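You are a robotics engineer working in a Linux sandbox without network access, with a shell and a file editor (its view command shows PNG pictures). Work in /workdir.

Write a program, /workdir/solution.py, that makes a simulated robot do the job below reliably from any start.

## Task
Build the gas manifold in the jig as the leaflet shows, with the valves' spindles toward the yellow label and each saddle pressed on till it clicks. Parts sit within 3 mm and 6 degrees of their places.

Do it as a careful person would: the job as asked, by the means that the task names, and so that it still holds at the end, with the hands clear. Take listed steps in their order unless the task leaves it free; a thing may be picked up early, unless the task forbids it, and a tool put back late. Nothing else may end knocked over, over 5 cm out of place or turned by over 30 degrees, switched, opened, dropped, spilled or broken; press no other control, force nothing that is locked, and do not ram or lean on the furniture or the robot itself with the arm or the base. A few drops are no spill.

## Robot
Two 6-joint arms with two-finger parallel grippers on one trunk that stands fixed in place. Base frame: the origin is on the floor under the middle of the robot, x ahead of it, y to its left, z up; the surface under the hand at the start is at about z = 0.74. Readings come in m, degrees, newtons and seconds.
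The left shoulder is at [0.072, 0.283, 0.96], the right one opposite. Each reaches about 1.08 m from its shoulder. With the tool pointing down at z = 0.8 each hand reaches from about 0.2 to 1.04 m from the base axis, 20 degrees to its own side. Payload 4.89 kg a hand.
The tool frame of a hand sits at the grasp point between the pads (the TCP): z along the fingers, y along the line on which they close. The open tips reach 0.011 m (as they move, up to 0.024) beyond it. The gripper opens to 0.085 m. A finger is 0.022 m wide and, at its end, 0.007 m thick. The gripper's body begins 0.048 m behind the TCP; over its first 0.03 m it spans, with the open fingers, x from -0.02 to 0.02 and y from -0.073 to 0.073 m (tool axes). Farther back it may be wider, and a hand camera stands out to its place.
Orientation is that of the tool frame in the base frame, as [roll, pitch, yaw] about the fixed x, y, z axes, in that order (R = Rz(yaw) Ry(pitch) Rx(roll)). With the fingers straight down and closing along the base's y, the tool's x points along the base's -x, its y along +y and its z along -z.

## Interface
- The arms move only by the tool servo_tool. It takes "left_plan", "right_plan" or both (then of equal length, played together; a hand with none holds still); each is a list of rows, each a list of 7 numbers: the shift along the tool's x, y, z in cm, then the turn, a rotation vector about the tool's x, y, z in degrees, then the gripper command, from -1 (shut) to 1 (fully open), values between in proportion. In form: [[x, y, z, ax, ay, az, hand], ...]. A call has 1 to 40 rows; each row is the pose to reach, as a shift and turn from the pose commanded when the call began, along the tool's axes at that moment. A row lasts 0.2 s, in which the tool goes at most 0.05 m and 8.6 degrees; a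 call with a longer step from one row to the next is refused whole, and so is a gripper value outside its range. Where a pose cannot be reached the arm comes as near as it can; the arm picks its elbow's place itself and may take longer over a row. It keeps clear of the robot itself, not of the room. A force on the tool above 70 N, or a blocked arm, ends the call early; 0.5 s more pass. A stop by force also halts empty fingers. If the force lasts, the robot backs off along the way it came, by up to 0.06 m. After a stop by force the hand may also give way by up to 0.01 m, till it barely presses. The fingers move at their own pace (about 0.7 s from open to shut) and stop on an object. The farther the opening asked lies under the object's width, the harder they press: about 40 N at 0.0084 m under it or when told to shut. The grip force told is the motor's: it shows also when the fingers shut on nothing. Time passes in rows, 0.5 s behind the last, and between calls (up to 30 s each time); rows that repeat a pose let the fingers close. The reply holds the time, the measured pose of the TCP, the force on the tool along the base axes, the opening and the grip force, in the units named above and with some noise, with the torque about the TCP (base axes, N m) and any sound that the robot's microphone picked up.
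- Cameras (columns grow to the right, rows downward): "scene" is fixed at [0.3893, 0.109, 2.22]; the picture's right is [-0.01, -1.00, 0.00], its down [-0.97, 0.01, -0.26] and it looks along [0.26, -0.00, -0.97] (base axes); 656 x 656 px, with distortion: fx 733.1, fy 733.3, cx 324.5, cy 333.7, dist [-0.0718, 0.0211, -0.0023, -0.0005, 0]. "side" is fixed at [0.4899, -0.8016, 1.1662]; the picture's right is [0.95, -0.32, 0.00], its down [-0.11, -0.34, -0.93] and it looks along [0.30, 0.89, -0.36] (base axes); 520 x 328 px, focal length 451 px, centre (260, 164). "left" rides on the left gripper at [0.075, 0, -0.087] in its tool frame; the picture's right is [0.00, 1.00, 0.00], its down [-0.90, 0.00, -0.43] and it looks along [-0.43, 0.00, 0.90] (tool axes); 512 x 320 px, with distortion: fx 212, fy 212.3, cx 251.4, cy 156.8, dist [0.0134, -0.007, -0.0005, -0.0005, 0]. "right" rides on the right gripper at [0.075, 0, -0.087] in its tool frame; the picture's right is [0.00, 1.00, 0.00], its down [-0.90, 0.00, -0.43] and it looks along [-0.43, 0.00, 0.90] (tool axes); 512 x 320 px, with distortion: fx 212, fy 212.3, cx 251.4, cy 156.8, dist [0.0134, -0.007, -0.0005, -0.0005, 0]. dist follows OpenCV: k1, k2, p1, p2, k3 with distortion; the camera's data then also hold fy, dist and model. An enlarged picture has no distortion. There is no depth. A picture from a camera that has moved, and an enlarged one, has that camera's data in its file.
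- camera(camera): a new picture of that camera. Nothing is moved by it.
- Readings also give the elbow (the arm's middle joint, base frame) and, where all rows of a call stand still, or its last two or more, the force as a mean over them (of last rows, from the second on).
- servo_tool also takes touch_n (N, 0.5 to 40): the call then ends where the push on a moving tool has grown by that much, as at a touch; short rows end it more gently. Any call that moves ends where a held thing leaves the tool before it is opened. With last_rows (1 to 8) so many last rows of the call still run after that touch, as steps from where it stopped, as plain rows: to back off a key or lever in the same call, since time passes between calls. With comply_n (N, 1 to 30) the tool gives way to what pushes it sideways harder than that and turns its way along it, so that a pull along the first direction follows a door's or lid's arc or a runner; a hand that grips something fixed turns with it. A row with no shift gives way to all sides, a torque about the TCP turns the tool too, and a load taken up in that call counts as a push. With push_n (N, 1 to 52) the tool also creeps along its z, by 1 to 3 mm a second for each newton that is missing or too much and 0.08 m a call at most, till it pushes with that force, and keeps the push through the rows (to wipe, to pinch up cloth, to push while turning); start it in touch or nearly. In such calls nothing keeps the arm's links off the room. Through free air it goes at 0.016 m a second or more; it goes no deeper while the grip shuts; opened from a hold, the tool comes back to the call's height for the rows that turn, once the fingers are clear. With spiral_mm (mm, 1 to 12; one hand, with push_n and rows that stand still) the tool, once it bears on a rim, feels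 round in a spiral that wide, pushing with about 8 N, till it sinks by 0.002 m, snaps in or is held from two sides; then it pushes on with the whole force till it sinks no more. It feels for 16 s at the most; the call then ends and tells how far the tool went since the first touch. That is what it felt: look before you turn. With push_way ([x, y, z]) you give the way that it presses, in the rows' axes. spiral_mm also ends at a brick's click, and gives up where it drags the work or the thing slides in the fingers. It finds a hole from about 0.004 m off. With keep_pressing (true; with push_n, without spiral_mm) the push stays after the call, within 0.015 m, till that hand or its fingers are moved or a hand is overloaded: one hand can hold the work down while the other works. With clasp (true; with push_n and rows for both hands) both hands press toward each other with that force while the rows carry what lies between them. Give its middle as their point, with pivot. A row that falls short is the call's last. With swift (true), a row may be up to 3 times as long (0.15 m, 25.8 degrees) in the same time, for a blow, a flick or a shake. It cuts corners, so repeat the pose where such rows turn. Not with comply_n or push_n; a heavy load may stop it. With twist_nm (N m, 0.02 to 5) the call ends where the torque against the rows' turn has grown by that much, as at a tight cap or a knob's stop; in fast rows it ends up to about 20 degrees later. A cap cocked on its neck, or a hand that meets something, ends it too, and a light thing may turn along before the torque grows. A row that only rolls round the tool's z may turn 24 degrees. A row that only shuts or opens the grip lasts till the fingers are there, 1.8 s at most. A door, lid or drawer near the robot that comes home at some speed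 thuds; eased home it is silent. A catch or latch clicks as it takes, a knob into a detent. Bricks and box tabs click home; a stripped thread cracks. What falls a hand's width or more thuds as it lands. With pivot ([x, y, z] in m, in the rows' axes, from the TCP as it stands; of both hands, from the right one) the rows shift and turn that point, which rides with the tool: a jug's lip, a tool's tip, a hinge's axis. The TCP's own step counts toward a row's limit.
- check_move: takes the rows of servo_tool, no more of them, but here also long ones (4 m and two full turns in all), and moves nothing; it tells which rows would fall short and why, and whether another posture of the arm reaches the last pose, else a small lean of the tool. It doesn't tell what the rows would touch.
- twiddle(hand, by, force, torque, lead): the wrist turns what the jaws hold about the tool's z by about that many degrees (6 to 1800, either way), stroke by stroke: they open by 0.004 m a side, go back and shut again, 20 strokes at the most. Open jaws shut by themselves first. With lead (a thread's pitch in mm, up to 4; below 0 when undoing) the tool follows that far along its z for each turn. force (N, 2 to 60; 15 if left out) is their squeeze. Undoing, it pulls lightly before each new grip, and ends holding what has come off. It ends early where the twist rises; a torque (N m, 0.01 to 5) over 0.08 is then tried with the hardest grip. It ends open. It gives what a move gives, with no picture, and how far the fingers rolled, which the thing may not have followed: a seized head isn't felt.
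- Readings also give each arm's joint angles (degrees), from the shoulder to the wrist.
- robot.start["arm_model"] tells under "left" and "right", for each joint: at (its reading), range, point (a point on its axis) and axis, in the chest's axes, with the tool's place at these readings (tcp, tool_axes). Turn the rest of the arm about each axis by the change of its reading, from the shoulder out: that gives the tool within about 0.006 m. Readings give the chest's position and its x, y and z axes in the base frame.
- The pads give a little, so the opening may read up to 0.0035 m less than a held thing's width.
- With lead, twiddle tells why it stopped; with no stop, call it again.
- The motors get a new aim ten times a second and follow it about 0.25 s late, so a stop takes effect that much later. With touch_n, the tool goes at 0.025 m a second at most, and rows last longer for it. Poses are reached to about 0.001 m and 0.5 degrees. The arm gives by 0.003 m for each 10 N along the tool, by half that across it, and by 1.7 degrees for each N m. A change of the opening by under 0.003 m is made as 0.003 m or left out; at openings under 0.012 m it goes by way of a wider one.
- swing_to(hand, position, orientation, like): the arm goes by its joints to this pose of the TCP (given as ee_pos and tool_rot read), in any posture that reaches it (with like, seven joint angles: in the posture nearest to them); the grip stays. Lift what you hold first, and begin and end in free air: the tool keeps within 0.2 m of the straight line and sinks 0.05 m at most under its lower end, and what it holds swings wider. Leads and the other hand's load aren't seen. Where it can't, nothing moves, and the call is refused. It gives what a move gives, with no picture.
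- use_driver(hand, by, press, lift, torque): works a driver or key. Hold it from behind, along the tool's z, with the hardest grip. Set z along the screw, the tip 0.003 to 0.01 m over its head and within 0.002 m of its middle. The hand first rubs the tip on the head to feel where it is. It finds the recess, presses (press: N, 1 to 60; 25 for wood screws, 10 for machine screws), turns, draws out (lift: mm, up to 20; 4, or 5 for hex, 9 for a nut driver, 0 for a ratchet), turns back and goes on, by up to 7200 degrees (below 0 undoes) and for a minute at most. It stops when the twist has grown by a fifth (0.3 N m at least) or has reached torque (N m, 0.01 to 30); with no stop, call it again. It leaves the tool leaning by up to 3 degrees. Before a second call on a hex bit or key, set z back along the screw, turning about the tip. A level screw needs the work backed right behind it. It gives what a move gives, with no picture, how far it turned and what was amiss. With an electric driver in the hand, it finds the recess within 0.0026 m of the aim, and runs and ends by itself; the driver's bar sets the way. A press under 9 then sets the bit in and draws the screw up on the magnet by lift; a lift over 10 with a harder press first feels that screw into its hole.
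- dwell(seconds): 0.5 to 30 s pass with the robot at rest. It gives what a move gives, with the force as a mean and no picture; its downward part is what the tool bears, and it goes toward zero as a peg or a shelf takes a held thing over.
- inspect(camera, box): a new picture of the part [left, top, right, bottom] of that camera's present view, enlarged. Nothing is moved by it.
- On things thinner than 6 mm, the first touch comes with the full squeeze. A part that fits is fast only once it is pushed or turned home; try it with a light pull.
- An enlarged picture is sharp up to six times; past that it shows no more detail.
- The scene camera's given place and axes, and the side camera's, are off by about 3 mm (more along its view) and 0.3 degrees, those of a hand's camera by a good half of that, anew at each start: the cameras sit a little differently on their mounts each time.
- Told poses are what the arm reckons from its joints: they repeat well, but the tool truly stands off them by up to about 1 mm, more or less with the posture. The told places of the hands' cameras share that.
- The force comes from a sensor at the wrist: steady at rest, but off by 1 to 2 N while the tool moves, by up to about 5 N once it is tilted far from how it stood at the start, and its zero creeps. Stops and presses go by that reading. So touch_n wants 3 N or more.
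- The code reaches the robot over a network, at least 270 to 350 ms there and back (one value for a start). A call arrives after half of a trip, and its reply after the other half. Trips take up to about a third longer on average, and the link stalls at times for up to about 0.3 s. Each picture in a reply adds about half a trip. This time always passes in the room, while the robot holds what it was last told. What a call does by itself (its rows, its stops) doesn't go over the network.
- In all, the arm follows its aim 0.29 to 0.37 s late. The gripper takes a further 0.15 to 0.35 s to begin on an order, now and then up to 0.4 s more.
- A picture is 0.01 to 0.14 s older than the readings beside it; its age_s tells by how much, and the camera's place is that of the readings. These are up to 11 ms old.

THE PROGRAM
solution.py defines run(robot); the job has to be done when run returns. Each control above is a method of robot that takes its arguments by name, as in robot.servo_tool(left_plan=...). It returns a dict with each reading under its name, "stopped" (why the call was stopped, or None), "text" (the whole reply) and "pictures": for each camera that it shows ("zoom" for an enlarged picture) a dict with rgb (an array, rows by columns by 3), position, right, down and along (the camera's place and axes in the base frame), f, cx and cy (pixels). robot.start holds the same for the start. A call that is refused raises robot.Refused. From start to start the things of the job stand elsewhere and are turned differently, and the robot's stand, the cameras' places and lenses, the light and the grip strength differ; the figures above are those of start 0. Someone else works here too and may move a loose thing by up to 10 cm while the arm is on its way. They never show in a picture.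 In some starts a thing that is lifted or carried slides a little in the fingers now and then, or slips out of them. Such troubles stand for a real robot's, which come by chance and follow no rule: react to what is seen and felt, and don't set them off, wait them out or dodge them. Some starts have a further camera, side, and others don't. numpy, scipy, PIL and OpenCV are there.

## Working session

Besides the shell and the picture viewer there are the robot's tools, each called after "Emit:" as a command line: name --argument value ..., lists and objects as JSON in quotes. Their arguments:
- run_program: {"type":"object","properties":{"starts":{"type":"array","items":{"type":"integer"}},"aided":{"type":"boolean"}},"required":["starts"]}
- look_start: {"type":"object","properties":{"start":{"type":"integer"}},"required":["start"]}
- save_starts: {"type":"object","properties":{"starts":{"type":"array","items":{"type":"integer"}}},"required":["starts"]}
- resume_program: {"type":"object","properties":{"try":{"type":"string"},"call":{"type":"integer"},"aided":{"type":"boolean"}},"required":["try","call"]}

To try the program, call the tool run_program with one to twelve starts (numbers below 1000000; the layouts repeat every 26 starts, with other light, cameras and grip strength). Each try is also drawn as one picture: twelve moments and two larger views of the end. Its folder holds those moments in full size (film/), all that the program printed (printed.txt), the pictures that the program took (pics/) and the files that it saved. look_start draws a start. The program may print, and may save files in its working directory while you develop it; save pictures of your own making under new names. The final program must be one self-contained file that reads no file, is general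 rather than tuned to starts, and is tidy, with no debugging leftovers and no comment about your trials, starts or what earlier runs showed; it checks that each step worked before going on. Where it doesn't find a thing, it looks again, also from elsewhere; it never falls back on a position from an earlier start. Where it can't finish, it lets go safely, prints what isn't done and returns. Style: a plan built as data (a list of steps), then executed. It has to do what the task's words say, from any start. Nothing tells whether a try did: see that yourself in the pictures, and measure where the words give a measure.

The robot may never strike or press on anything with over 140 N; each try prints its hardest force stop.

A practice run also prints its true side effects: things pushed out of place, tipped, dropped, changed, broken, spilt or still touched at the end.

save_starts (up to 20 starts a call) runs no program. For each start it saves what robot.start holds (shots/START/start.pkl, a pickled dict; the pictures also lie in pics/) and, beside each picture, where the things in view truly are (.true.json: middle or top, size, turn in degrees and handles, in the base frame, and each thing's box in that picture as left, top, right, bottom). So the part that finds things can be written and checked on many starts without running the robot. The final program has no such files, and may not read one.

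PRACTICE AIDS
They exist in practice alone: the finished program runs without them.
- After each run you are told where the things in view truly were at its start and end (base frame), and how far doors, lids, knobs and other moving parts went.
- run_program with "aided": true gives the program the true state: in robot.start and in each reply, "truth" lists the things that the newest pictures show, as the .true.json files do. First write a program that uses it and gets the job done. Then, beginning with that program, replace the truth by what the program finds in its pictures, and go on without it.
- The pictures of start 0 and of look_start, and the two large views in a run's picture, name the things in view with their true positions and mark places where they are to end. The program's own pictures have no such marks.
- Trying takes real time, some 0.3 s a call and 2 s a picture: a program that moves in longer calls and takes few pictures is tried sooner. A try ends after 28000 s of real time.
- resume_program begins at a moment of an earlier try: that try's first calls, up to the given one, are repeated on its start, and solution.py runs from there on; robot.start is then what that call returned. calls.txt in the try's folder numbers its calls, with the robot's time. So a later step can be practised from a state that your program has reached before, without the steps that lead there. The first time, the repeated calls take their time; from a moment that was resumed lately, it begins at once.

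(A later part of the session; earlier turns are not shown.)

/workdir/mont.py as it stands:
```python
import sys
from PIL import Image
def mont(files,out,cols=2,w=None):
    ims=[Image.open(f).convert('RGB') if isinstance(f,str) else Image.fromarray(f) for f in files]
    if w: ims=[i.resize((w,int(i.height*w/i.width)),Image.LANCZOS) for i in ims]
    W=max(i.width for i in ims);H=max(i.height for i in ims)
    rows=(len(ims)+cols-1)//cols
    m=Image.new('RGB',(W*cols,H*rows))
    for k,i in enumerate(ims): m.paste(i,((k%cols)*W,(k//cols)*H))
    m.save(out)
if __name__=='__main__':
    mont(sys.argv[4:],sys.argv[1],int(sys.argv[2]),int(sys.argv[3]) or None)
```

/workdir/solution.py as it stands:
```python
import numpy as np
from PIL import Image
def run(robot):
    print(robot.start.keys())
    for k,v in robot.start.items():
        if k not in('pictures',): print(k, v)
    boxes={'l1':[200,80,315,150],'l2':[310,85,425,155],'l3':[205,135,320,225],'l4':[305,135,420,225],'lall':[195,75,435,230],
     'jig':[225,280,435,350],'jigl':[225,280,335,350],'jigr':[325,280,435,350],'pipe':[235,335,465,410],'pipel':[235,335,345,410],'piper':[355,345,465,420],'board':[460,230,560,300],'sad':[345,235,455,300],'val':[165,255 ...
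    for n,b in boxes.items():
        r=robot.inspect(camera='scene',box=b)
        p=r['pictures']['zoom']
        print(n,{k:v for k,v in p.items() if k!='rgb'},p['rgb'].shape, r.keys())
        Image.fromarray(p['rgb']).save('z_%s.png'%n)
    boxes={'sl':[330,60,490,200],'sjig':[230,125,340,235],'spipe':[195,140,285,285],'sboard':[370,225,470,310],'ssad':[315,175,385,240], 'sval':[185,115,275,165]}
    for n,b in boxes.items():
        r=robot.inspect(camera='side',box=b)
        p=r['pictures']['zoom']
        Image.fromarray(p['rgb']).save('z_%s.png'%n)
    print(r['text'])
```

View /workdir/v/a.png

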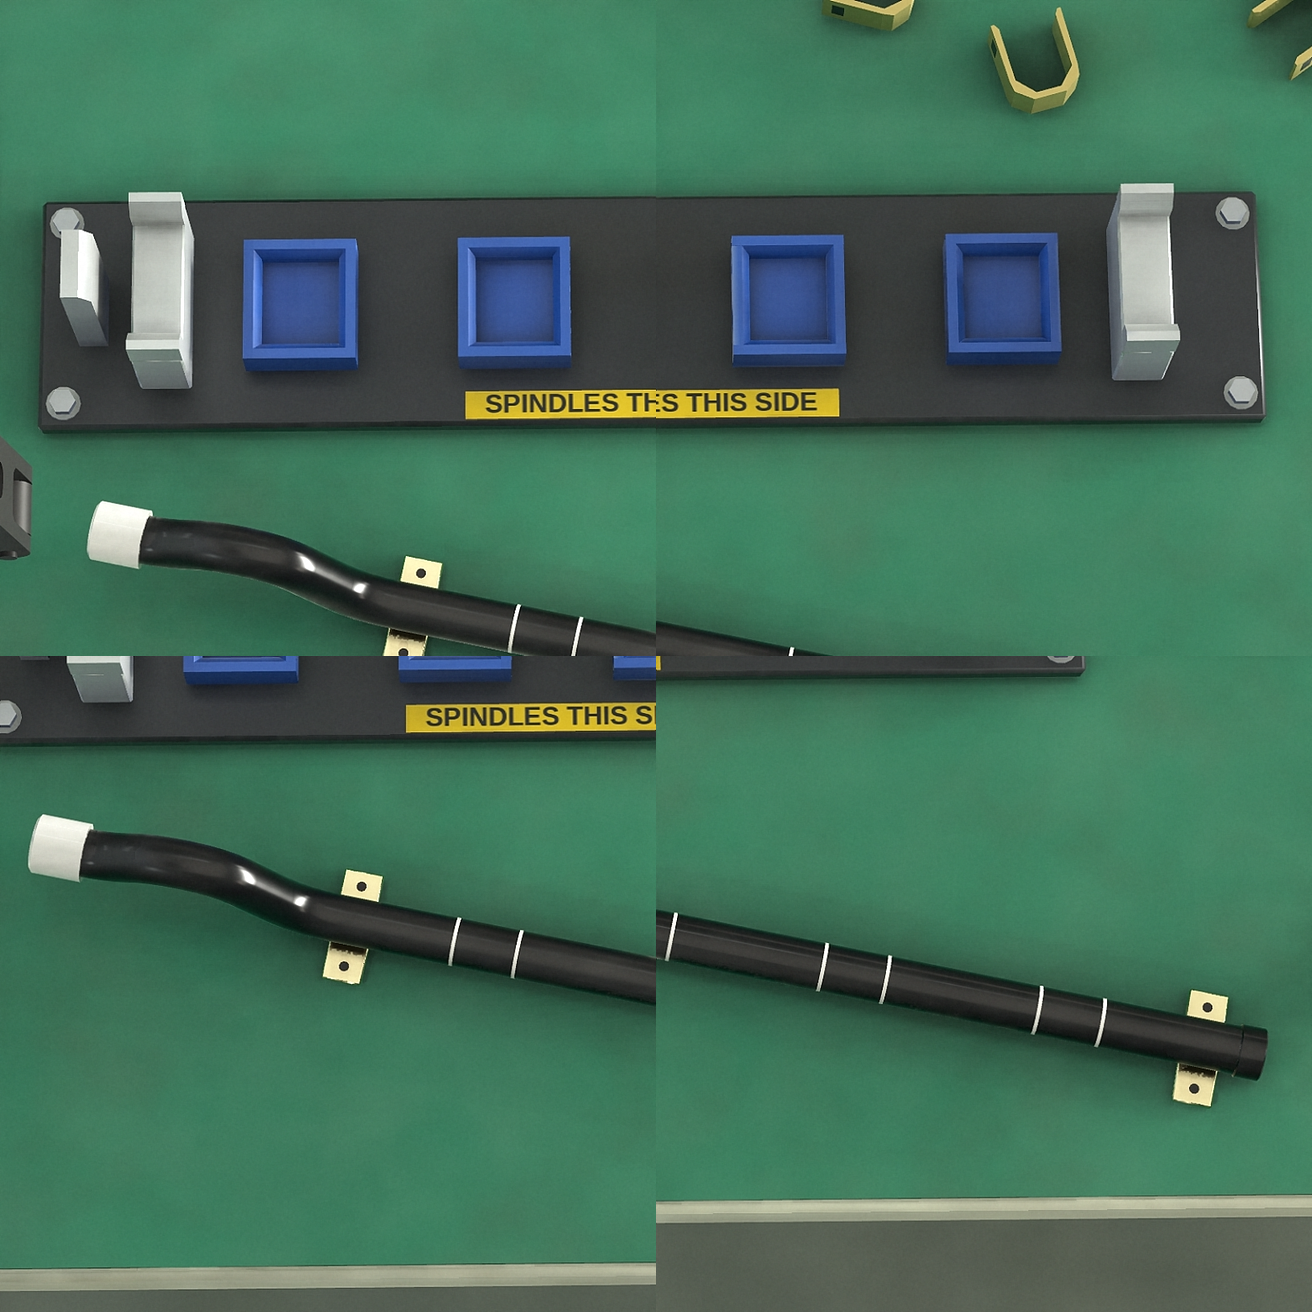

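View /workdir/v/b.png

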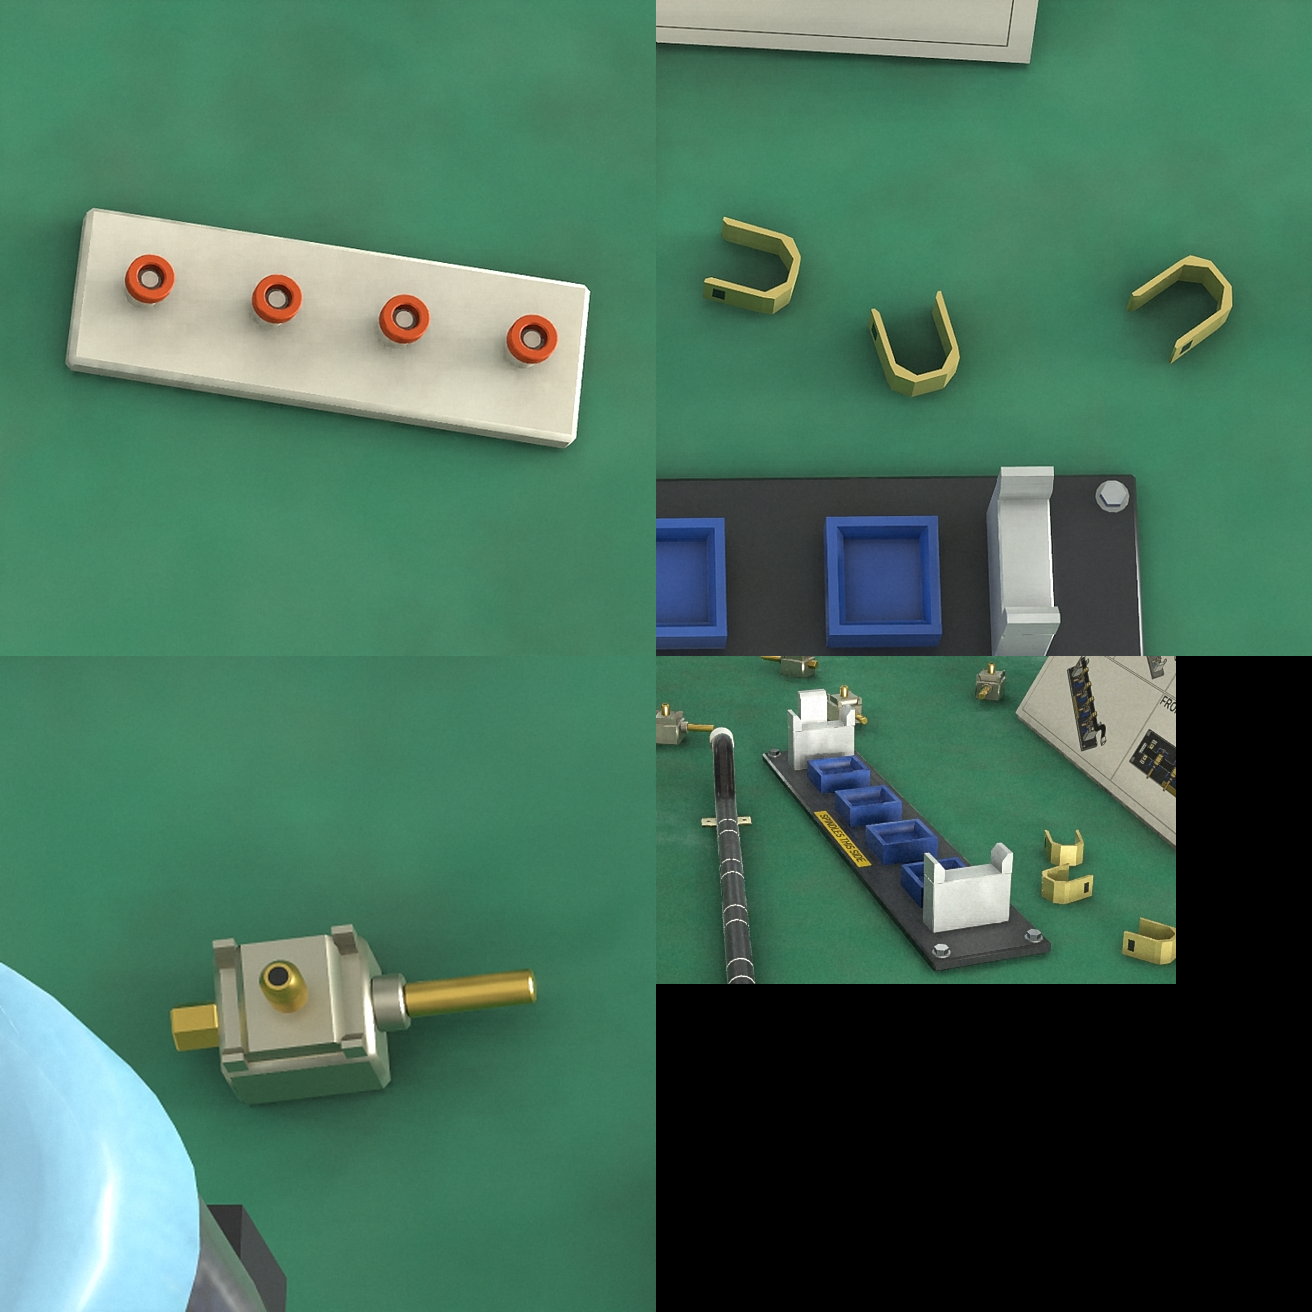

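View /workdir/v/c.png

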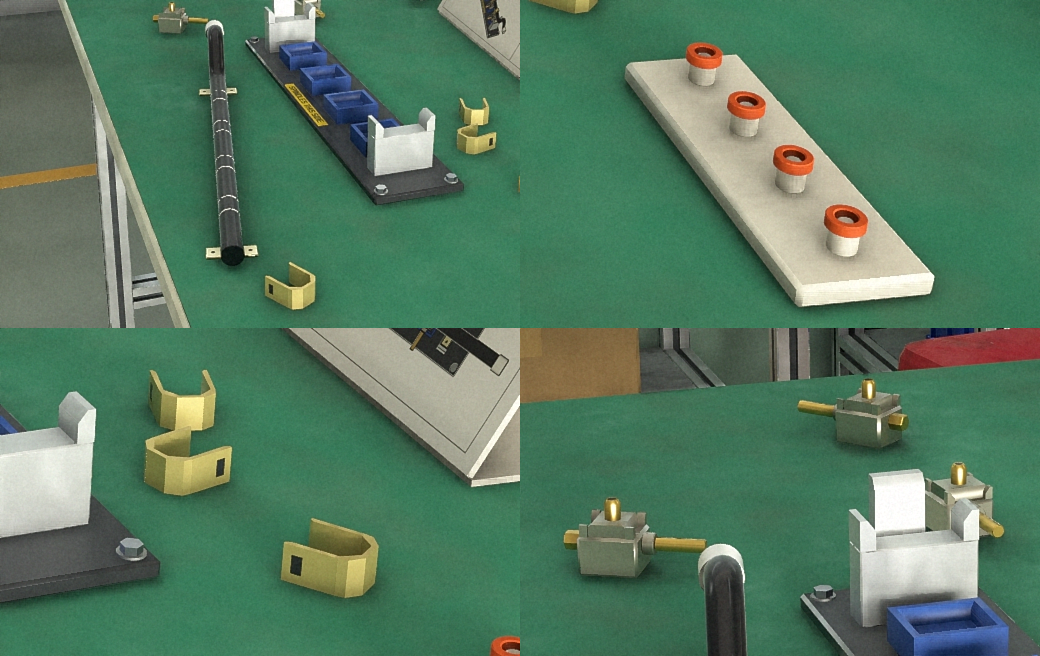

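Emit:
save_starts --starts '[26,27,28,29,30,31,32,33,34,35,36,37,38]'

```text
shots/26: start.pkl, pics/000_scene.true.json, pics/000_right.true.json, pics/000_left.true.json, pics/000_side.true.json
shots/27: start.pkl, pics/000_scene.true.json, pics/000_right.true.json, pics/000_left.true.json, pics/000_side.true.json
shots/28: start.pkl, pics/000_scene.true.json, pics/000_right.true.json, pics/000_left.true.json, pics/000_side.true.json
shots/29: start.pkl, pics/000_scene.true.json, pics/000_right.true.json, pics/000_left.true.json, pics/000_side.true.json
shots/30: start.pkl, pics/000_scene.true.json, pics/000_right.true.json, pics/000_left.true.json, pics/000_side.true.json
shots/31: start.pkl, pics/000_scene.true.json, pics/000_right.true.json, pics/000_left.true.json, pics/000_side.true.json
shots/32: start.pkl, pics/000_scene.true.json, pics/000_right.true.json, pics/000_left.true.json, pics/000_side.true.json
shots/33: start.pkl, pics/000_scene.true.json, pics/000_right.true.json, pics/000_left.true.json, pics/000_side.true.json
shots/34: start.pkl, pics/000_scene.true.json, pics/000_right.true.json, pics/000_left.true.json, pics/000_side.true.json
shots/35: start.pkl, pics/000_scene.true.json, pics/000_right.true.json, pics/000_left.true.json, pics/000_side.true.json
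shots/36: start.pkl, pics/000_scene.true.json, pics/000_right.true.json, pics/000_left.true.json, pics/000_side.true.json
shots/37: start.pkl, pics/000_scene.true.json, pics/000_right.true.json, pics/000_left.true.json, pics/000_side.true.json
shots/38: start.pkl, pics/000_scene.true.json, pics/000_right.true.json, pics/000_left.true.json, pics/000_side.true.json
```

```bash
cd /workdir; ls shots/1/pics; python3 - <<'EOF'
import pickle,json,numpy as np
from mont import mont
ims=[]
for s in range(1,13):
    d=pickle.load(open(f'shots/{s}/start.pkl','rb'))
    p=d['pictures']['scene']
    ims.append(p['rgb'][40:480])
    print(s,list(d['pictures']),p['position'],p['along'],p['f'],p['rgb'].shape,d['left_ee_pos'],d['right_ee_pos'],d['chest position'],d['chest axes'][0])
mont(ims[:6],'v/a.png',2); mont(ims[6:],'v/b.png',2)
EOF
```

```text
000_left.json
000_left.png
000_left.true.json
000_right.json
000_right.png
000_right.true.json
000_scene.json
000_scene.png
000_scene.true.json
000_side.json
000_side.png
000_side.true.json
1 ['scene', 'right', 'left', 'side'] [ 0.6373 -0.277   1.8227] [ 0.1622  0.2016 -0.9659] 612.2 (656, 656, 3) [0.5309, 0.1787, 1.0807] [0.5961, -0.4113, 1.0536] [0.0, -0.0, 0.9598] [1.0, 0.0, 0.0]
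2 ['scene', 'right', 'left', 'side'] [0.5592 0.0772 1.9133] [ 0.1982  0.0017 -0.9802] 554.1 (656, 656, 3) [0.6011, 0.2156, 1.1] [0.5097, -0.2324, 1.1113] [-0.0, -0.0, 0.96] [1.0, -0.0002, 0.0]
3 ['scene', 'right', 'left', 'side'] [0.6014 0.1859 1.7899] [ 0.1715 -0.1359 -0.9758] 497.1 (656, 656, 3) [0.4908, 0.2714, 1.084] [0.5218, -0.2053, 1.0642] [0.0, 0.0002, 0.9601] [1.0, -0.0002, 0.0]
4 ['scene', 'right', 'left', 'side'] [ 0.5308 -0.1316  1.9094] [ 0.2061  0.1021 -0.9732] 546.7 (656, 656, 3) [0.5249, 0.196, 1.0751] [0.6376, -0.3673, 1.0691] [-0.0, 0.0, 0.9599] [1.0, -0.0002, 0.0]
5 ['scene', 'right', 'left', 'side'] [0.5086 0.2881 1.8779] [ 0.257  -0.2425 -0.9355] 653.8 (656, 656, 3) [0.543, 0.1382, 1.0963] [0.6167, -0.3882, 1.0269] [0.0, 0.0001, 0.96] [1.0, -0.0002, 0.0]
6 ['scene', 'right', 'left', 'side'] [ 0.7575 -0.7022  1.5432] [ 0.0507  0.6492 -0.7589] 642.8 (656, 656, 3) [0.6957, 0.2517, 1.0175] [0.5586, -0.2119, 1.0499] [-0.0001, 0.0001, 0.9598] [1.0, -0.0002, 0.0]
7 ['scene', 'right', 'left', 'side'] [0.6592 0.3479 1.8275] [ 0.095  -0.2947 -0.9509] 512.5 (656, 656, 3) [0.6523, 0.1904, 1.0406] [0.6228, -0.3951, 1.0796] [0.0, 0.0002, 0.9601] [1.0, -0.0002, 0.0]
8 ['scene', 'right', 'left', 'side'] [0.5784 0.3566 1.8528] [ 0.2125 -0.2619 -0.9414] 557.2 (656, 656, 3) [0.5756, 0.2581, 1.0521] [0.7097, -0.2578, 1.0076] [-0.0, 0.0001, 0.9602] [1.0, -0.0002, 0.0]
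9 ['scene', 'right', 'left', 'side'] [ 0.3979 -0.7662  1.9227] [ 0.2528  0.5755 -0.7777] 772.7 (656, 656, 3) [0.5783, 0.2351, 1.0508] [0.587, -0.2584, 1.0321] [0.0002, 0.0001, 0.9599] [1.0, -0.0002, 0.0]
10 ['scene', 'right', 'left', 'side'] [0.5778 0.3035 1.866 ] [ 0.2042 -0.2115 -0.9558] 591.3 (656, 656, 3) [0.5699, 0.1727, 1.0733] [0.6108, -0.2876, 1.0296] [-0.0001, 0.0, 0.96] [1.0, -0.0002, 0.0]
11 ['scene', 'right', 'left', 'side'] [0.335  0.1109 2.2107] [ 0.3732 -0.0524 -0.9263] 632.0 (656, 656, 3) [0.5422, 0.1411, 1.0785] [0.493, -0.2665, 1.0863] [-0.0001, 0.0, 0.9601] [1.0, -0.0002, 0.0]
12 ['scene', 'right', 'left', 'side'] [0.6058 0.0646 1.9258] [ 0.1279 -0.0122 -0.9917] 670.4 (656, 656, 3) [0.5322, 0.1777, 1.0863] [0.6027, -0.2823, 1.0463] [-0.0002, 0.0, 0.9601] [1.0, -0.0002, 0.0]
```

View /workdir/v/a.png

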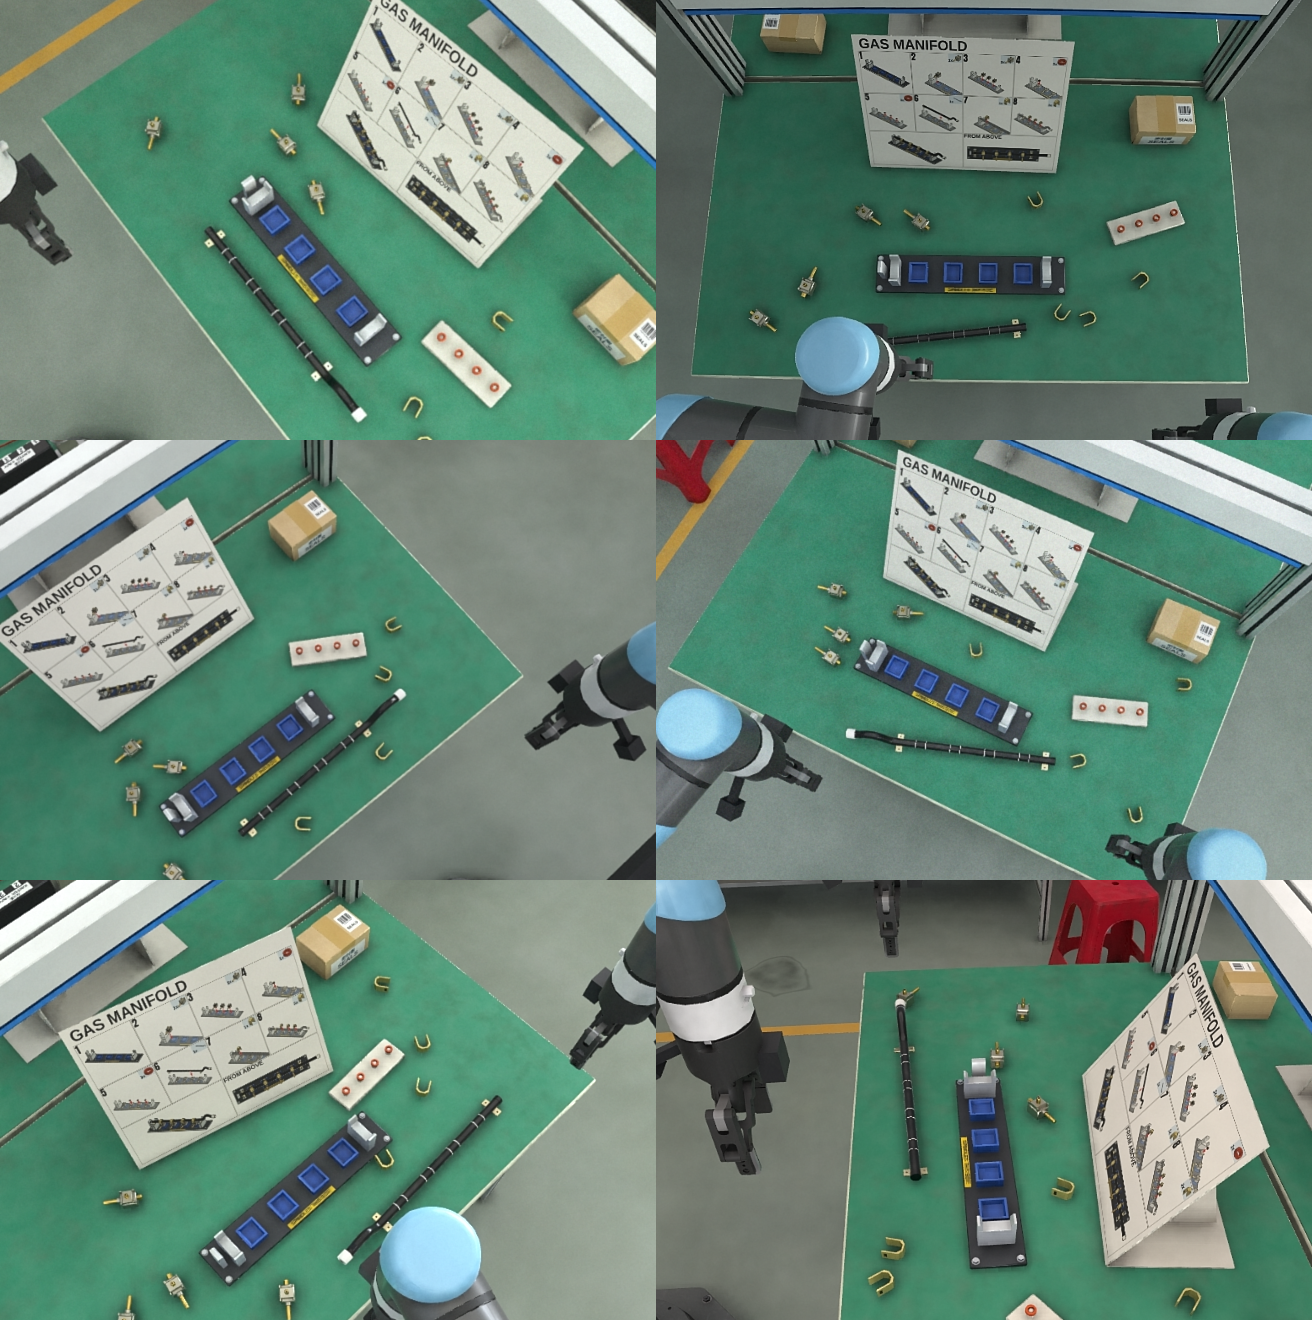

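View /workdir/v/b.png

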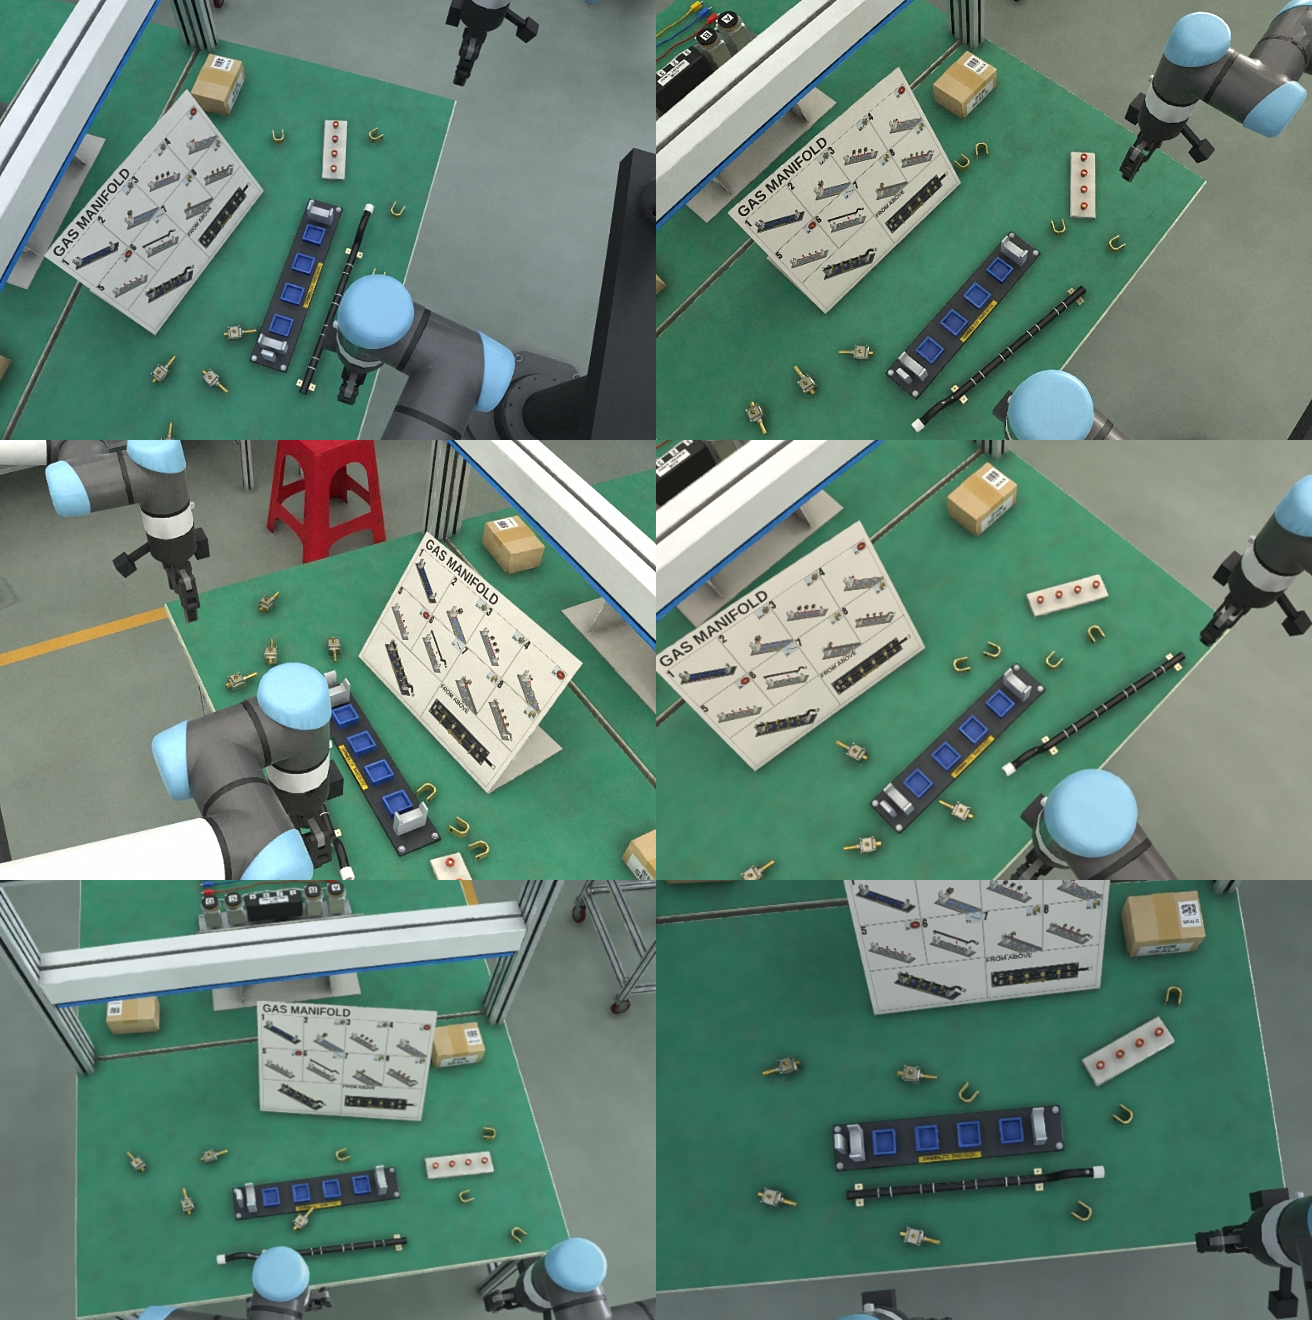

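```bash
mkdir -p /workdir/dev; cd /workdir; cat > dev/base0.py <<'EOF'
import numpy as np, cv2, pickle
from scipy.spatial.transform import Rotation as Rot
rad=np.radians; deg=np.degrees
def unit(v): v=np.asarray(v,float); return v/np.linalg.norm(v)
def pose(R=None,p=(0,0,0)):
    T=np.eye(4); T[:3,3]=p
    if R is not None: T[:3,:3]=R
    return T
def rx(a): return Rot.from_euler('x',a,degrees=True).as_matrix()
def ry(a): return Rot.from_euler('y',a,degrees=True).as_matrix()
def rz(a): return Rot.from_euler('z',a,degrees=True).as_matrix()
inv=np.linalg.inv
DOWN=np.diag([-1.,1,-1])
SIDE={'left':1,'right':-1}
def ik(hand,T):
    s=SIDE[hand]; B=np.array([0.06,0.42*s,0.96]); z=T[:3,2]
    P=T[:3,3]-0.242*z-B
    r=np.hypot(P[0],P[1])
    psi=np.arctan2(P[1],P[0])+s*np.arcsin(0.134/r)
    u=np.array([np.cos(psi),np.sin(psi),0]); v=np.array([-u[1],u[0],0])
    w=unit(np.cross(z,v))
    W=P-0.1*w; a,b=W@u,W[2]
    c=(a*a+b*b-0.425**2-0.392**2)/(2*0.425*0.392)
    if abs(c)>1: return None
    q4=np.arccos(c); q2=np.arctan2(a,b)-np.arctan2(0.392*np.sin(q4),0.425+0.392*c)
    q5=q2+q4+np.arctan2(w[2],w@u)
    q6=np.pi/2+s*np.arcsin(z@v)
    x=T[:3,0]
    q7=-s*np.arctan2(np.cross(-w,x)@z,-w@x)
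    return deg([-s*psi,q2,0,q4,q5,q6,q7])
def cam_matrix(p):
    R=np.stack([p['right'],p['down'],p['along']],1); U,_,V=np.linalg.svd(R)
    return pose(U@V,p['position'])
def project(p,X):
    C=inv(cam_matrix(p)); Y=np.asarray(X)@C[:3,:3].T+C[:3,3]
    K=np.array([[p['f'],0,p['cx']],[0,p.get('fy',p['f']),p['cy']],[0,0,1]])
    return cv2.projectPoints(Y.reshape(-1,3),np.zeros(3),np.zeros(3),K,np.array(p.get('dist',np.zeros(5)),float))[0].reshape(-1,2)
def rays(p,uv):
    K=np.array([[p['f'],0,p['cx']],[0,p.get('fy',p['f']),p['cy']],[0,0,1]])
    n=cv2.undistortPoints(np.asarray(uv,float).reshape(-1,1,2),K,np.array(p.get('dist',np.zeros(5)),float)).reshape(-1,2)
    return np.c_[n,np.ones(len(n))]@cam_matrix(p)[:3,:3].T
def onplane(p,uv,z):
    d=rays(p,uv); return p['position']+d*((z-p['position'][2])/d[:,2])[:,None]
CAM=pose(np.array([[0,1,0],[-np.cos(rad(25.5)),0,-np.sin(rad(25.5))],[-np.sin(rad(25.5)),0,np.cos(rad(25.5))]]).T,[0.075,0,-0.087])
class Bot:
    def __init__(s,robot):
        s.r=robot; s.last=robot.start; s.grip={'left':1.,'right':1.}; s.shots=[]
        s.cmd={h:s.meas(h) for h in SIDE}
    def meas(s,h):
        return pose(Rot.from_euler('xyz',s.last[h+'_tool_rot'],degrees=True).as_matrix(),s.last[h+'_ee_pos'])
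    def rows(s,h,Ts,grip=None,**kw):
        if grip is not None: s.grip[h]=grip
        for i in range(0,len(Ts),20):
            B=inv(s.cmd[h]); rows=[]
            for T in Ts[i:i+20]:
                D=B@T; rows.append([*(D[:3,3]*100),*Rot.from_matrix(D[:3,:3]).as_rotvec(degrees=True),s.grip[h]])
            s.last=s.r.servo_tool(**{h+'_plan':rows},**kw)
            s.cmd[h]=T
            if s.last['stopped']:
                print('stopped',s.last['stopped']); s.cmd[h]=s.meas(h); break
        return s.last
    def line(s,h,T,grip=None,step=0.045,hold=1,**kw):
        A=s.cmd[h]; rv=Rot.from_matrix(A[:3,:3].T@T[:3,:3]).as_rotvec()
        n=int(max(np.linalg.norm(T[:3,3]-A[:3,3])/step,deg(np.linalg.norm(rv))/8))+1
        Ts=[pose(A[:3,:3]@Rot.from_rotvec(rv*t).as_matrix(),A[:3,3]+(T[:3,3]-A[:3,3])*t) for t in np.arange(1,n+1)/n]
        return s.rows(h,Ts+[T]*hold,grip,**kw)
    def err(s,h):
        D=inv(s.cmd[h])@s.meas(h); return np.round(D[:3,3]*1000,2),np.round(Rot.from_matrix(D[:3,:3]).as_rotvec(degrees=True),2)
    def zoom(s,cam,box,name):
        p=s.r.inspect(camera=cam,box=box)['pictures']['zoom']; p['name']=name
        if cam in SIDE: p['tool']=s.meas(cam); p['width']=s.last[cam+'_gripper_width']
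        p['cam']=cam
        s.shots.append(p); return p
    def save(s):
        pickle.dump(s.shots,open('shots.pkl','wb'))
def look_pose(X,R,d):
    C=R@CAM[:3,:3]; return pose(R,np.asarray(X)-d*C[:,2]-R@CAM[:3,3])
EOF
cat > dev/t1.py <<'EOF'
import sys; sys.path.insert(0,'/workdir/dev')
from base0 import *
for s in list(range(13))+[26,27]:
    d=pickle.load(open(f'/workdir/shots/{s}/start.pkl','rb'))
    if s<2:
      for h in SIDE:
        T=pose(Rot.from_euler('xyz',d[h+'_tool_rot'],degrees=True).as_matrix(),d[h+'_ee_pos'])
        print(ik(h,T).round(1),d[h+'_joint angles']); print((inv(T)@cam_matrix(d['pictures'][h])).round(4)[:3].ravel())
    p=d['pictures']['scene']; im=p['rgb'].astype(int)
    m=((im[...,2]>im[...,0]*1.6)&(im[...,2]>im[...,1]*1.25)&(im[...,2]>60)).astype(np.uint8)
    n,l,st,c=cv2.connectedComponentsWithStats(m)
    X=onplane(p,c[1:][(st[1:,4]>150)&(st[1:,4]<1500)],0.756); X=X[X[:,0]<1]; X=X[np.argsort(-X[:,1])]
    print(s,X[:,:2].round(3).tolist(),np.linalg.norm(np.diff(X,axis=0),axis=1).round(4))
EOF
python3 dev/t1.py
```

```text
[ -4.9  17.8   0.   86.2 104.   90.   -5. ] [-4.9, 17.8, 0.0, 86.3, 104.1, 90.0, -5.0]
[ 1.000e-03 -9.024e-01 -4.309e-01  7.590e-02  1.000e+00  1.800e-03
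 -1.400e-03 -5.000e-04  2.000e-03 -4.309e-01  9.024e-01 -8.710e-02]
[-4.2 12.4  0.  83.9 96.3 90.1 -4.1] [-4.2, 12.4, 0.0, 83.8, 96.3, 90.1, -4.1]
[-2.000e-04 -9.025e-01 -4.307e-01  7.580e-02  1.000e+00  4.000e-04
 -1.400e-03  0.000e+00  1.400e-03 -4.307e-01  9.025e-01 -8.760e-02]
0 [[0.833, 0.207], [0.832, 0.132], [0.832, 0.057], [0.833, -0.017]] [0.0746 0.0755 0.0742]
[12.5  3.4  0.  95.6 98.9 90.  12.5] [12.5, 3.4, 0.0, 95.6, 98.9, 90.0, 12.5]
[ 5.000e-04 -9.028e-01 -4.301e-01  7.430e-02  1.000e+00  5.000e-04
  2.000e-04 -2.000e-04  0.000e+00 -4.301e-01  9.028e-01 -8.750e-02]
[-13.5   5.1   0.   97.8 102.7  90.  -13.6] [-13.5, 5.1, 0.0, 97.8, 102.7, 90.0, -13.6]
[-6.000e-04 -9.025e-01 -4.308e-01  7.480e-02  1.000e+00 -5.000e-04
 -3.000e-04 -2.000e-04  1.000e-04 -4.308e-01  9.025e-01 -8.740e-02]
1 [[0.833, 0.115], [0.833, 0.04], [0.834, -0.035], [0.834, -0.11]] [0.0749 0.0753 0.0742]
2 [[0.84, 0.214], [0.84, 0.14], [0.84, 0.064], [0.839, -0.011]] [0.0742 0.0758 0.0747]
3 [[0.84, 0.319], [0.84, 0.243], [0.84, 0.168], [0.841, 0.092]] [0.0757 0.0756 0.0756]
4 [[0.829, 0.226], [0.829, 0.15], [0.829, 0.075], [0.83, 0.001]] [0.0753 0.075  0.0748]
5 [[0.824, 0.168], [0.825, 0.093], [0.824, 0.019], [0.824, -0.056]] [0.0751 0.0742 0.0753]
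6 [[0.823, 0.122], [0.823, 0.046], [0.823, -0.029], [0.824, -0.099]] [0.0758 0.0751 0.07  ]
7 [[0.834, 0.111], [0.835, 0.037], [0.834, -0.039], [0.834, -0.114]] [0.0746 0.0756 0.0748]
8 [[0.83, 0.209], [0.83, 0.135], [0.83, 0.058], [0.83, -0.017]] [0.075  0.0762 0.0755]
9 [[0.832, 0.122], [0.832, 0.047], [0.832, -0.029], [0.832, -0.1]] [0.075  0.0758 0.0716]
10 [[0.832, 0.212], [0.832, 0.137], [0.832, 0.062], [0.831, -0.014]] [0.0752 0.0753 0.0761]
11 [[0.879, 0.168], [0.879, 0.094], [0.88, 0.018], [0.879, -0.057]] [0.0744 0.0757 0.0747]
12 [[0.83, 0.215], [0.83, 0.14], [0.829, 0.064], [0.829, -0.01]] [0.0751 0.0755 0.075 ]
26 [[0.828, 0.215], [0.828, 0.14], [0.827, 0.064], [0.828, -0.012]] [0.0751 0.0757 0.0754]
27 [[0.825, 0.113], [0.825, 0.038], [0.825, -0.037], [0.825, -0.112]] [0.0746 0.0754 0.0749]
```

```bash
cd /workdir; cat > dev/e1.py <<'EOF'
def run(robot):
    b=Bot(robot)
    def view(h,X,yaw,tilt,d,half,name,up=True):
        R=rz(yaw)@ry(-tilt)@DOWN
        T=look_pose(X,R,d); q=ik(h,T)
        low=min((T@np.array([x,y,0.024,1]))[2] for x in(-.011,.011) for y in (-.05,.05))
        print(name,T[:3,3].round(3),None if q is None else q.round(0),round(low,3))
        if q is None or q[3]<8 or abs(q[6])>172: return
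        A=b.cmd[h].copy()
        if up:
            A[2,3]=max(A[2,3],0.92); b.line(h,A,hold=0)
            U=T.copy(); U[2,3]=max(U[2,3],0.92); b.line(h,U,hold=0)
        b.line(h,T); print(b.err(h), b.last[h+'_joint angles'], b.last['time_s'])
        p=b.zoom(h,[251-half*1.6,157-half,251+half*1.6,157+half],name)
        print((inv(b.meas(h))@cam_matrix(p))[:3,3].round(4))
    V=[0.727,0.382,0.755]
    b.line('right',pose(DOWN,[0.55,-0.5,1.0]))
    print(b.last['text'])
    for yaw,tilt in [(63,-25.5),(63,30),(-27,30),(-117,30),(153,30),(15,15)]:
        view('left',V,yaw,tilt,0.2,28 if abs(tilt)==30 and yaw in(63,-117) else 30,f'valve_{yaw}_{tilt}')
    for X,nm in [([0.832,0.207,0.76],'nest'),([0.832,0.265,0.775],'stop')]:
        for yaw,tilt in [(0,-25.5),(0,30),(-90,20),(70,10)]:
            view('left',X,yaw,tilt,0.24,30 if nm=='nest' else 40,f'{nm}_{yaw}_{tilt}')
    for X,nm in [([0.735,0.235,0.77],'pipeL'),([0.698,0.062,0.75],'pipeM')]:
        for yaw,tilt in [(-12,-25.5),(-12,35)]:
            view('left',X,yaw,tilt,0.25,50 if nm=='pipeL' else 130,f'{nm}_{yaw}_{tilt}')
    b.line('left',pose(DOWN,[0.6,0.4,1.0]))
    S=[0.682,-0.208,0.748]
    for yaw,tilt in [(17,-25.5),(17,30),(107,30),(-73,30)]:
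        view('right',S,yaw,tilt,0.2,27,f'sad_{yaw}_{tilt}')
    for yaw,tilt in [(-12,-25.5),(-12,35),(78,30)]:
        view('right',[0.655,-0.14,0.75],yaw,tilt,0.22,35,f'pipeR_{yaw}_{tilt}')
    for yaw,tilt in [(0,0),(0,35),(150,25)]:
        view('right',[0.921,-0.353,0.76],yaw,tilt,0.2,27,f'seal_{yaw}_{tilt}')
    for yaw,tilt in [(0,0),(0,30),(90,20)]:
        view('right',[0.832,-0.075,0.775],yaw,tilt,0.24,40,f'post_{yaw}_{tilt}')
    b.line('right',pose(DOWN,[0.7,-0.35,0.95]))
    for g in (1,0,-0.5,-1):
        b.line('right',b.cmd['right'],grip=g,hold=4)
        print(g,b.last['right_gripper_width'])
        b.zoom('right',[120,140,380,302],f'fing_{g}')
    b.save()
EOF
cat dev/base0.py dev/e1.py > solution.py
```

```text
(no output)
```

Emit:
run_program --starts '[0]'

```text
start 0: the program ran to its end; ended at 199 s after 126 calls; force stops 0; side effects: none; picture: runs/005_start0/film.png
truly, at the start (base frame, m): short manifold pipe middle [0.698, 0.062, 0.769], turned 78.0 degrees; clip-on valve middle [1.06, 0.408, 0.758], turned -36.0 degrees; valve seal middle [0.943, -0.229, 0.762], turned -100.0 degrees; clip-on valve middle [0.727, 0.382, 0.758], turned 63.0 degrees; valve seal middle [0.936, -0.271, 0.762], turned -100.0 degrees; clip-on valve middle [0.891, 0.565, 0.758], turned -138.0 degrees; valve seal middle [0.928, -0.312, 0.762], turned -100.0 degrees; clip-on valve middle [0.897, 0.378, 0.758], turned 7.0 degrees; valve seal middle [0.921, -0.353, 0.762], turned -100.0 degrees; spring saddle middle [0.682, -0.208, 0.748], turned 107.0 degrees; spring saddle middle [0.951, 0.029, 0.748], turned 62.0 degrees; spring saddle middle [0.92, -0.029, 0.748], turned 4.0 degrees; spring saddle middle [0.935, -0.126,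 0.748], turned 115.0 degrees; seal board middle [0.932, -0.291, 0.751], turned -100.0 degrees
truly, at the end (base frame, m): short manifold pipe middle [0.698, 0.062, 0.769], turned 78.0 degrees; clip-on valve middle [1.06, 0.408, 0.758], turned -36.0 degrees; valve seal middle [0.943, -0.229, 0.762], turned -100.0 degrees; clip-on valve middle [0.727, 0.382, 0.758], turned 63.0 degrees; valve seal middle [0.936, -0.271, 0.762], turned -100.0 degrees; clip-on valve middle [0.891, 0.565, 0.758], turned -138.0 degrees; valve seal middle [0.928, -0.312, 0.762], turned -100.0 degrees; clip-on valve middle [0.897, 0.378, 0.758], turned 7.0 degrees; valve seal middle [0.921, -0.353, 0.762], turned -100.0 degrees; spring saddle middle [0.682, -0.208, 0.748], turned 107.0 degrees; spring saddle middle [0.951, 0.029, 0.748], turned 62.0 degrees; spring saddle middle [0.92, -0.029, 0.748], turned 4.0 degrees; spring saddle middle [0.935, -0.126, 0.748], turned 115.0 degrees; seal board middle [0.932, -0.291, 0.751], turned -100.0 degrees
 -0.  ,  0.18])) [8.7, 49.5, 0.0, 61.1, 85.3, 93.5, -7.3] 109.8
[ 0.0757  0.0002 -0.0871]
sad_17_30 [ 0.628 -0.224  0.823] [  3.  28.   0. 126. 183.  83. -12.] 0.797
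(array([-0.45,  0.02,  0.3 ]), array([-0.05, -0.  ,  0.26])) [3.3, 28.0, 0.0, 125.5, 182.7, 83.1, -11.7] 115.8
[ 0.0755  0.0004 -0.0878]
sad_107_30 [ 0.698 -0.262  0.823] [  -8.   37.    0.   91.  115.   63. -118.] 0.797
(array([ 0.26, -0.32, -0.34]), array([ 0.15, -0.  ,  0.26])) [-7.9, 37.1, 0.0, 91.2, 114.7, 62.9, -117.9] 123.0
[ 0.0745  0.0007 -0.0873]
sad_-73_30 [ 0.666 -0.154  0.823] [ 23.  40.   0.  90. 126. 120.  96.] 0.797
(array([0.12, 0.1 , 0.09]), array([-0.1 , -0.2 ,  0.17])) [22.6, 39.6, 0.0, 90.0, 126.5, 120.1, 96.6] 133.3
[ 0.0753 -0.0006 -0.0877]
pipeR_-12_-25.5 [ 0.685 -0.146  0.859] [ 9. 45.  0. 66. 87. 81. 19.] 0.833
(array([ 0.35,  0.24, -0.18]), array([-0.06,  0.  , -0.09])) [9.1, 45.0, 0.0, 66.2, 87.2, 81.0, 19.1] 140.0
[ 0.0756 -0.0002 -0.0872]
pipeR_-12_35 [ 0.577 -0.123  0.83 ] [ 25.  30.   0. 122. 182. 110.  32.] 0.804
(array([-0.34, -0.2 ,  0.1 ]), array([-0.1, -0.1, -0. ])) [25.0, 30.3, 0.0, 122.2, 181.8, 110.1, 31.7] 145.9
[ 0.0754  0.0002 -0.0877]
pipeR_78_30 [ 0.64  -0.211  0.837] [ -5.  27.   0. 113. 144.  60. -81.] 0.81
(array([-0.09, -0.48,  0.59]), array([-0. , -0.3, -0. ])) [-4.6, 27.2, 0.0, 112.8, 144.2, 59.9, -81.5] 152.6
[ 0.075   0.0007 -0.0876]
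seal_0_0 [ 0.91  -0.353  0.854] [ -5.  58.   0.  45. 103.  90.  -5.] 0.83
(array([-0.3 ,  0.1 ,  0.12]), array([ 0. , -0.2,  0. ])) [-4.6, 57.9, 0.0, 45.5, 103.6, 89.9, -4.6] 159.1
[ 0.0758 -0.0005 -0.0876]
seal_0_35 [ 0.858 -0.353  0.83 ] [ -6.  45.   0.  92. 172.  87.  -5.] 0.804
(array([-0.87,  0.3 ,  0.04]), array([-0. ,  0.1,  0. ])) [-5.8, 45.2, 0.0, 92.0, 171.9, 86.6, -4.8] 164.5
[ 0.0757 -0.0001 -0.0878]
seal_150_25 [ 0.964 -0.378  0.84 ] None 0.814
post_0_0 [ 0.804 -0.075  0.905] [ 15.  50.   0.  52. 103.  90.  15.] 0.881
(array([-0.12,  0.3 ,  0.02]), array([0.1, 0. , 0.2])) [15.5, 50.2, 0.0, 52.4, 102.6, 90.1, 15.7] 171.8
[ 0.0758 -0.     -0.0873]
post_0_30 [ 0.743 -0.075  0.873] [ 20.  38.   0.  93. 160. 100.  17.] 0.847
(array([-0.56,  0.1 ,  0.31]), array([-0.05, -0.  ,  0.09])) [19.8, 38.3, 0.0, 93.0, 159.8, 99.7, 17.4] 176.8
[ 0.0755 -0.     -0.088 ]
post_90_20 [ 0.832 -0.146  0.887] [  4.  48.   0.  62. 111.  70. -86.] 0.861
(array([ 0.04, -0.7 ,  0.54]), array([-0.03, -0.1 ,  0.19])) [4.2, 48.0, 0.0, 61.8, 111.3, 70.0, -85.4] 183.4
[ 0.0747  0.0009 -0.0878]
1 0.0852
0 0.0428
-0.5 0.0207
-1 0.0
```

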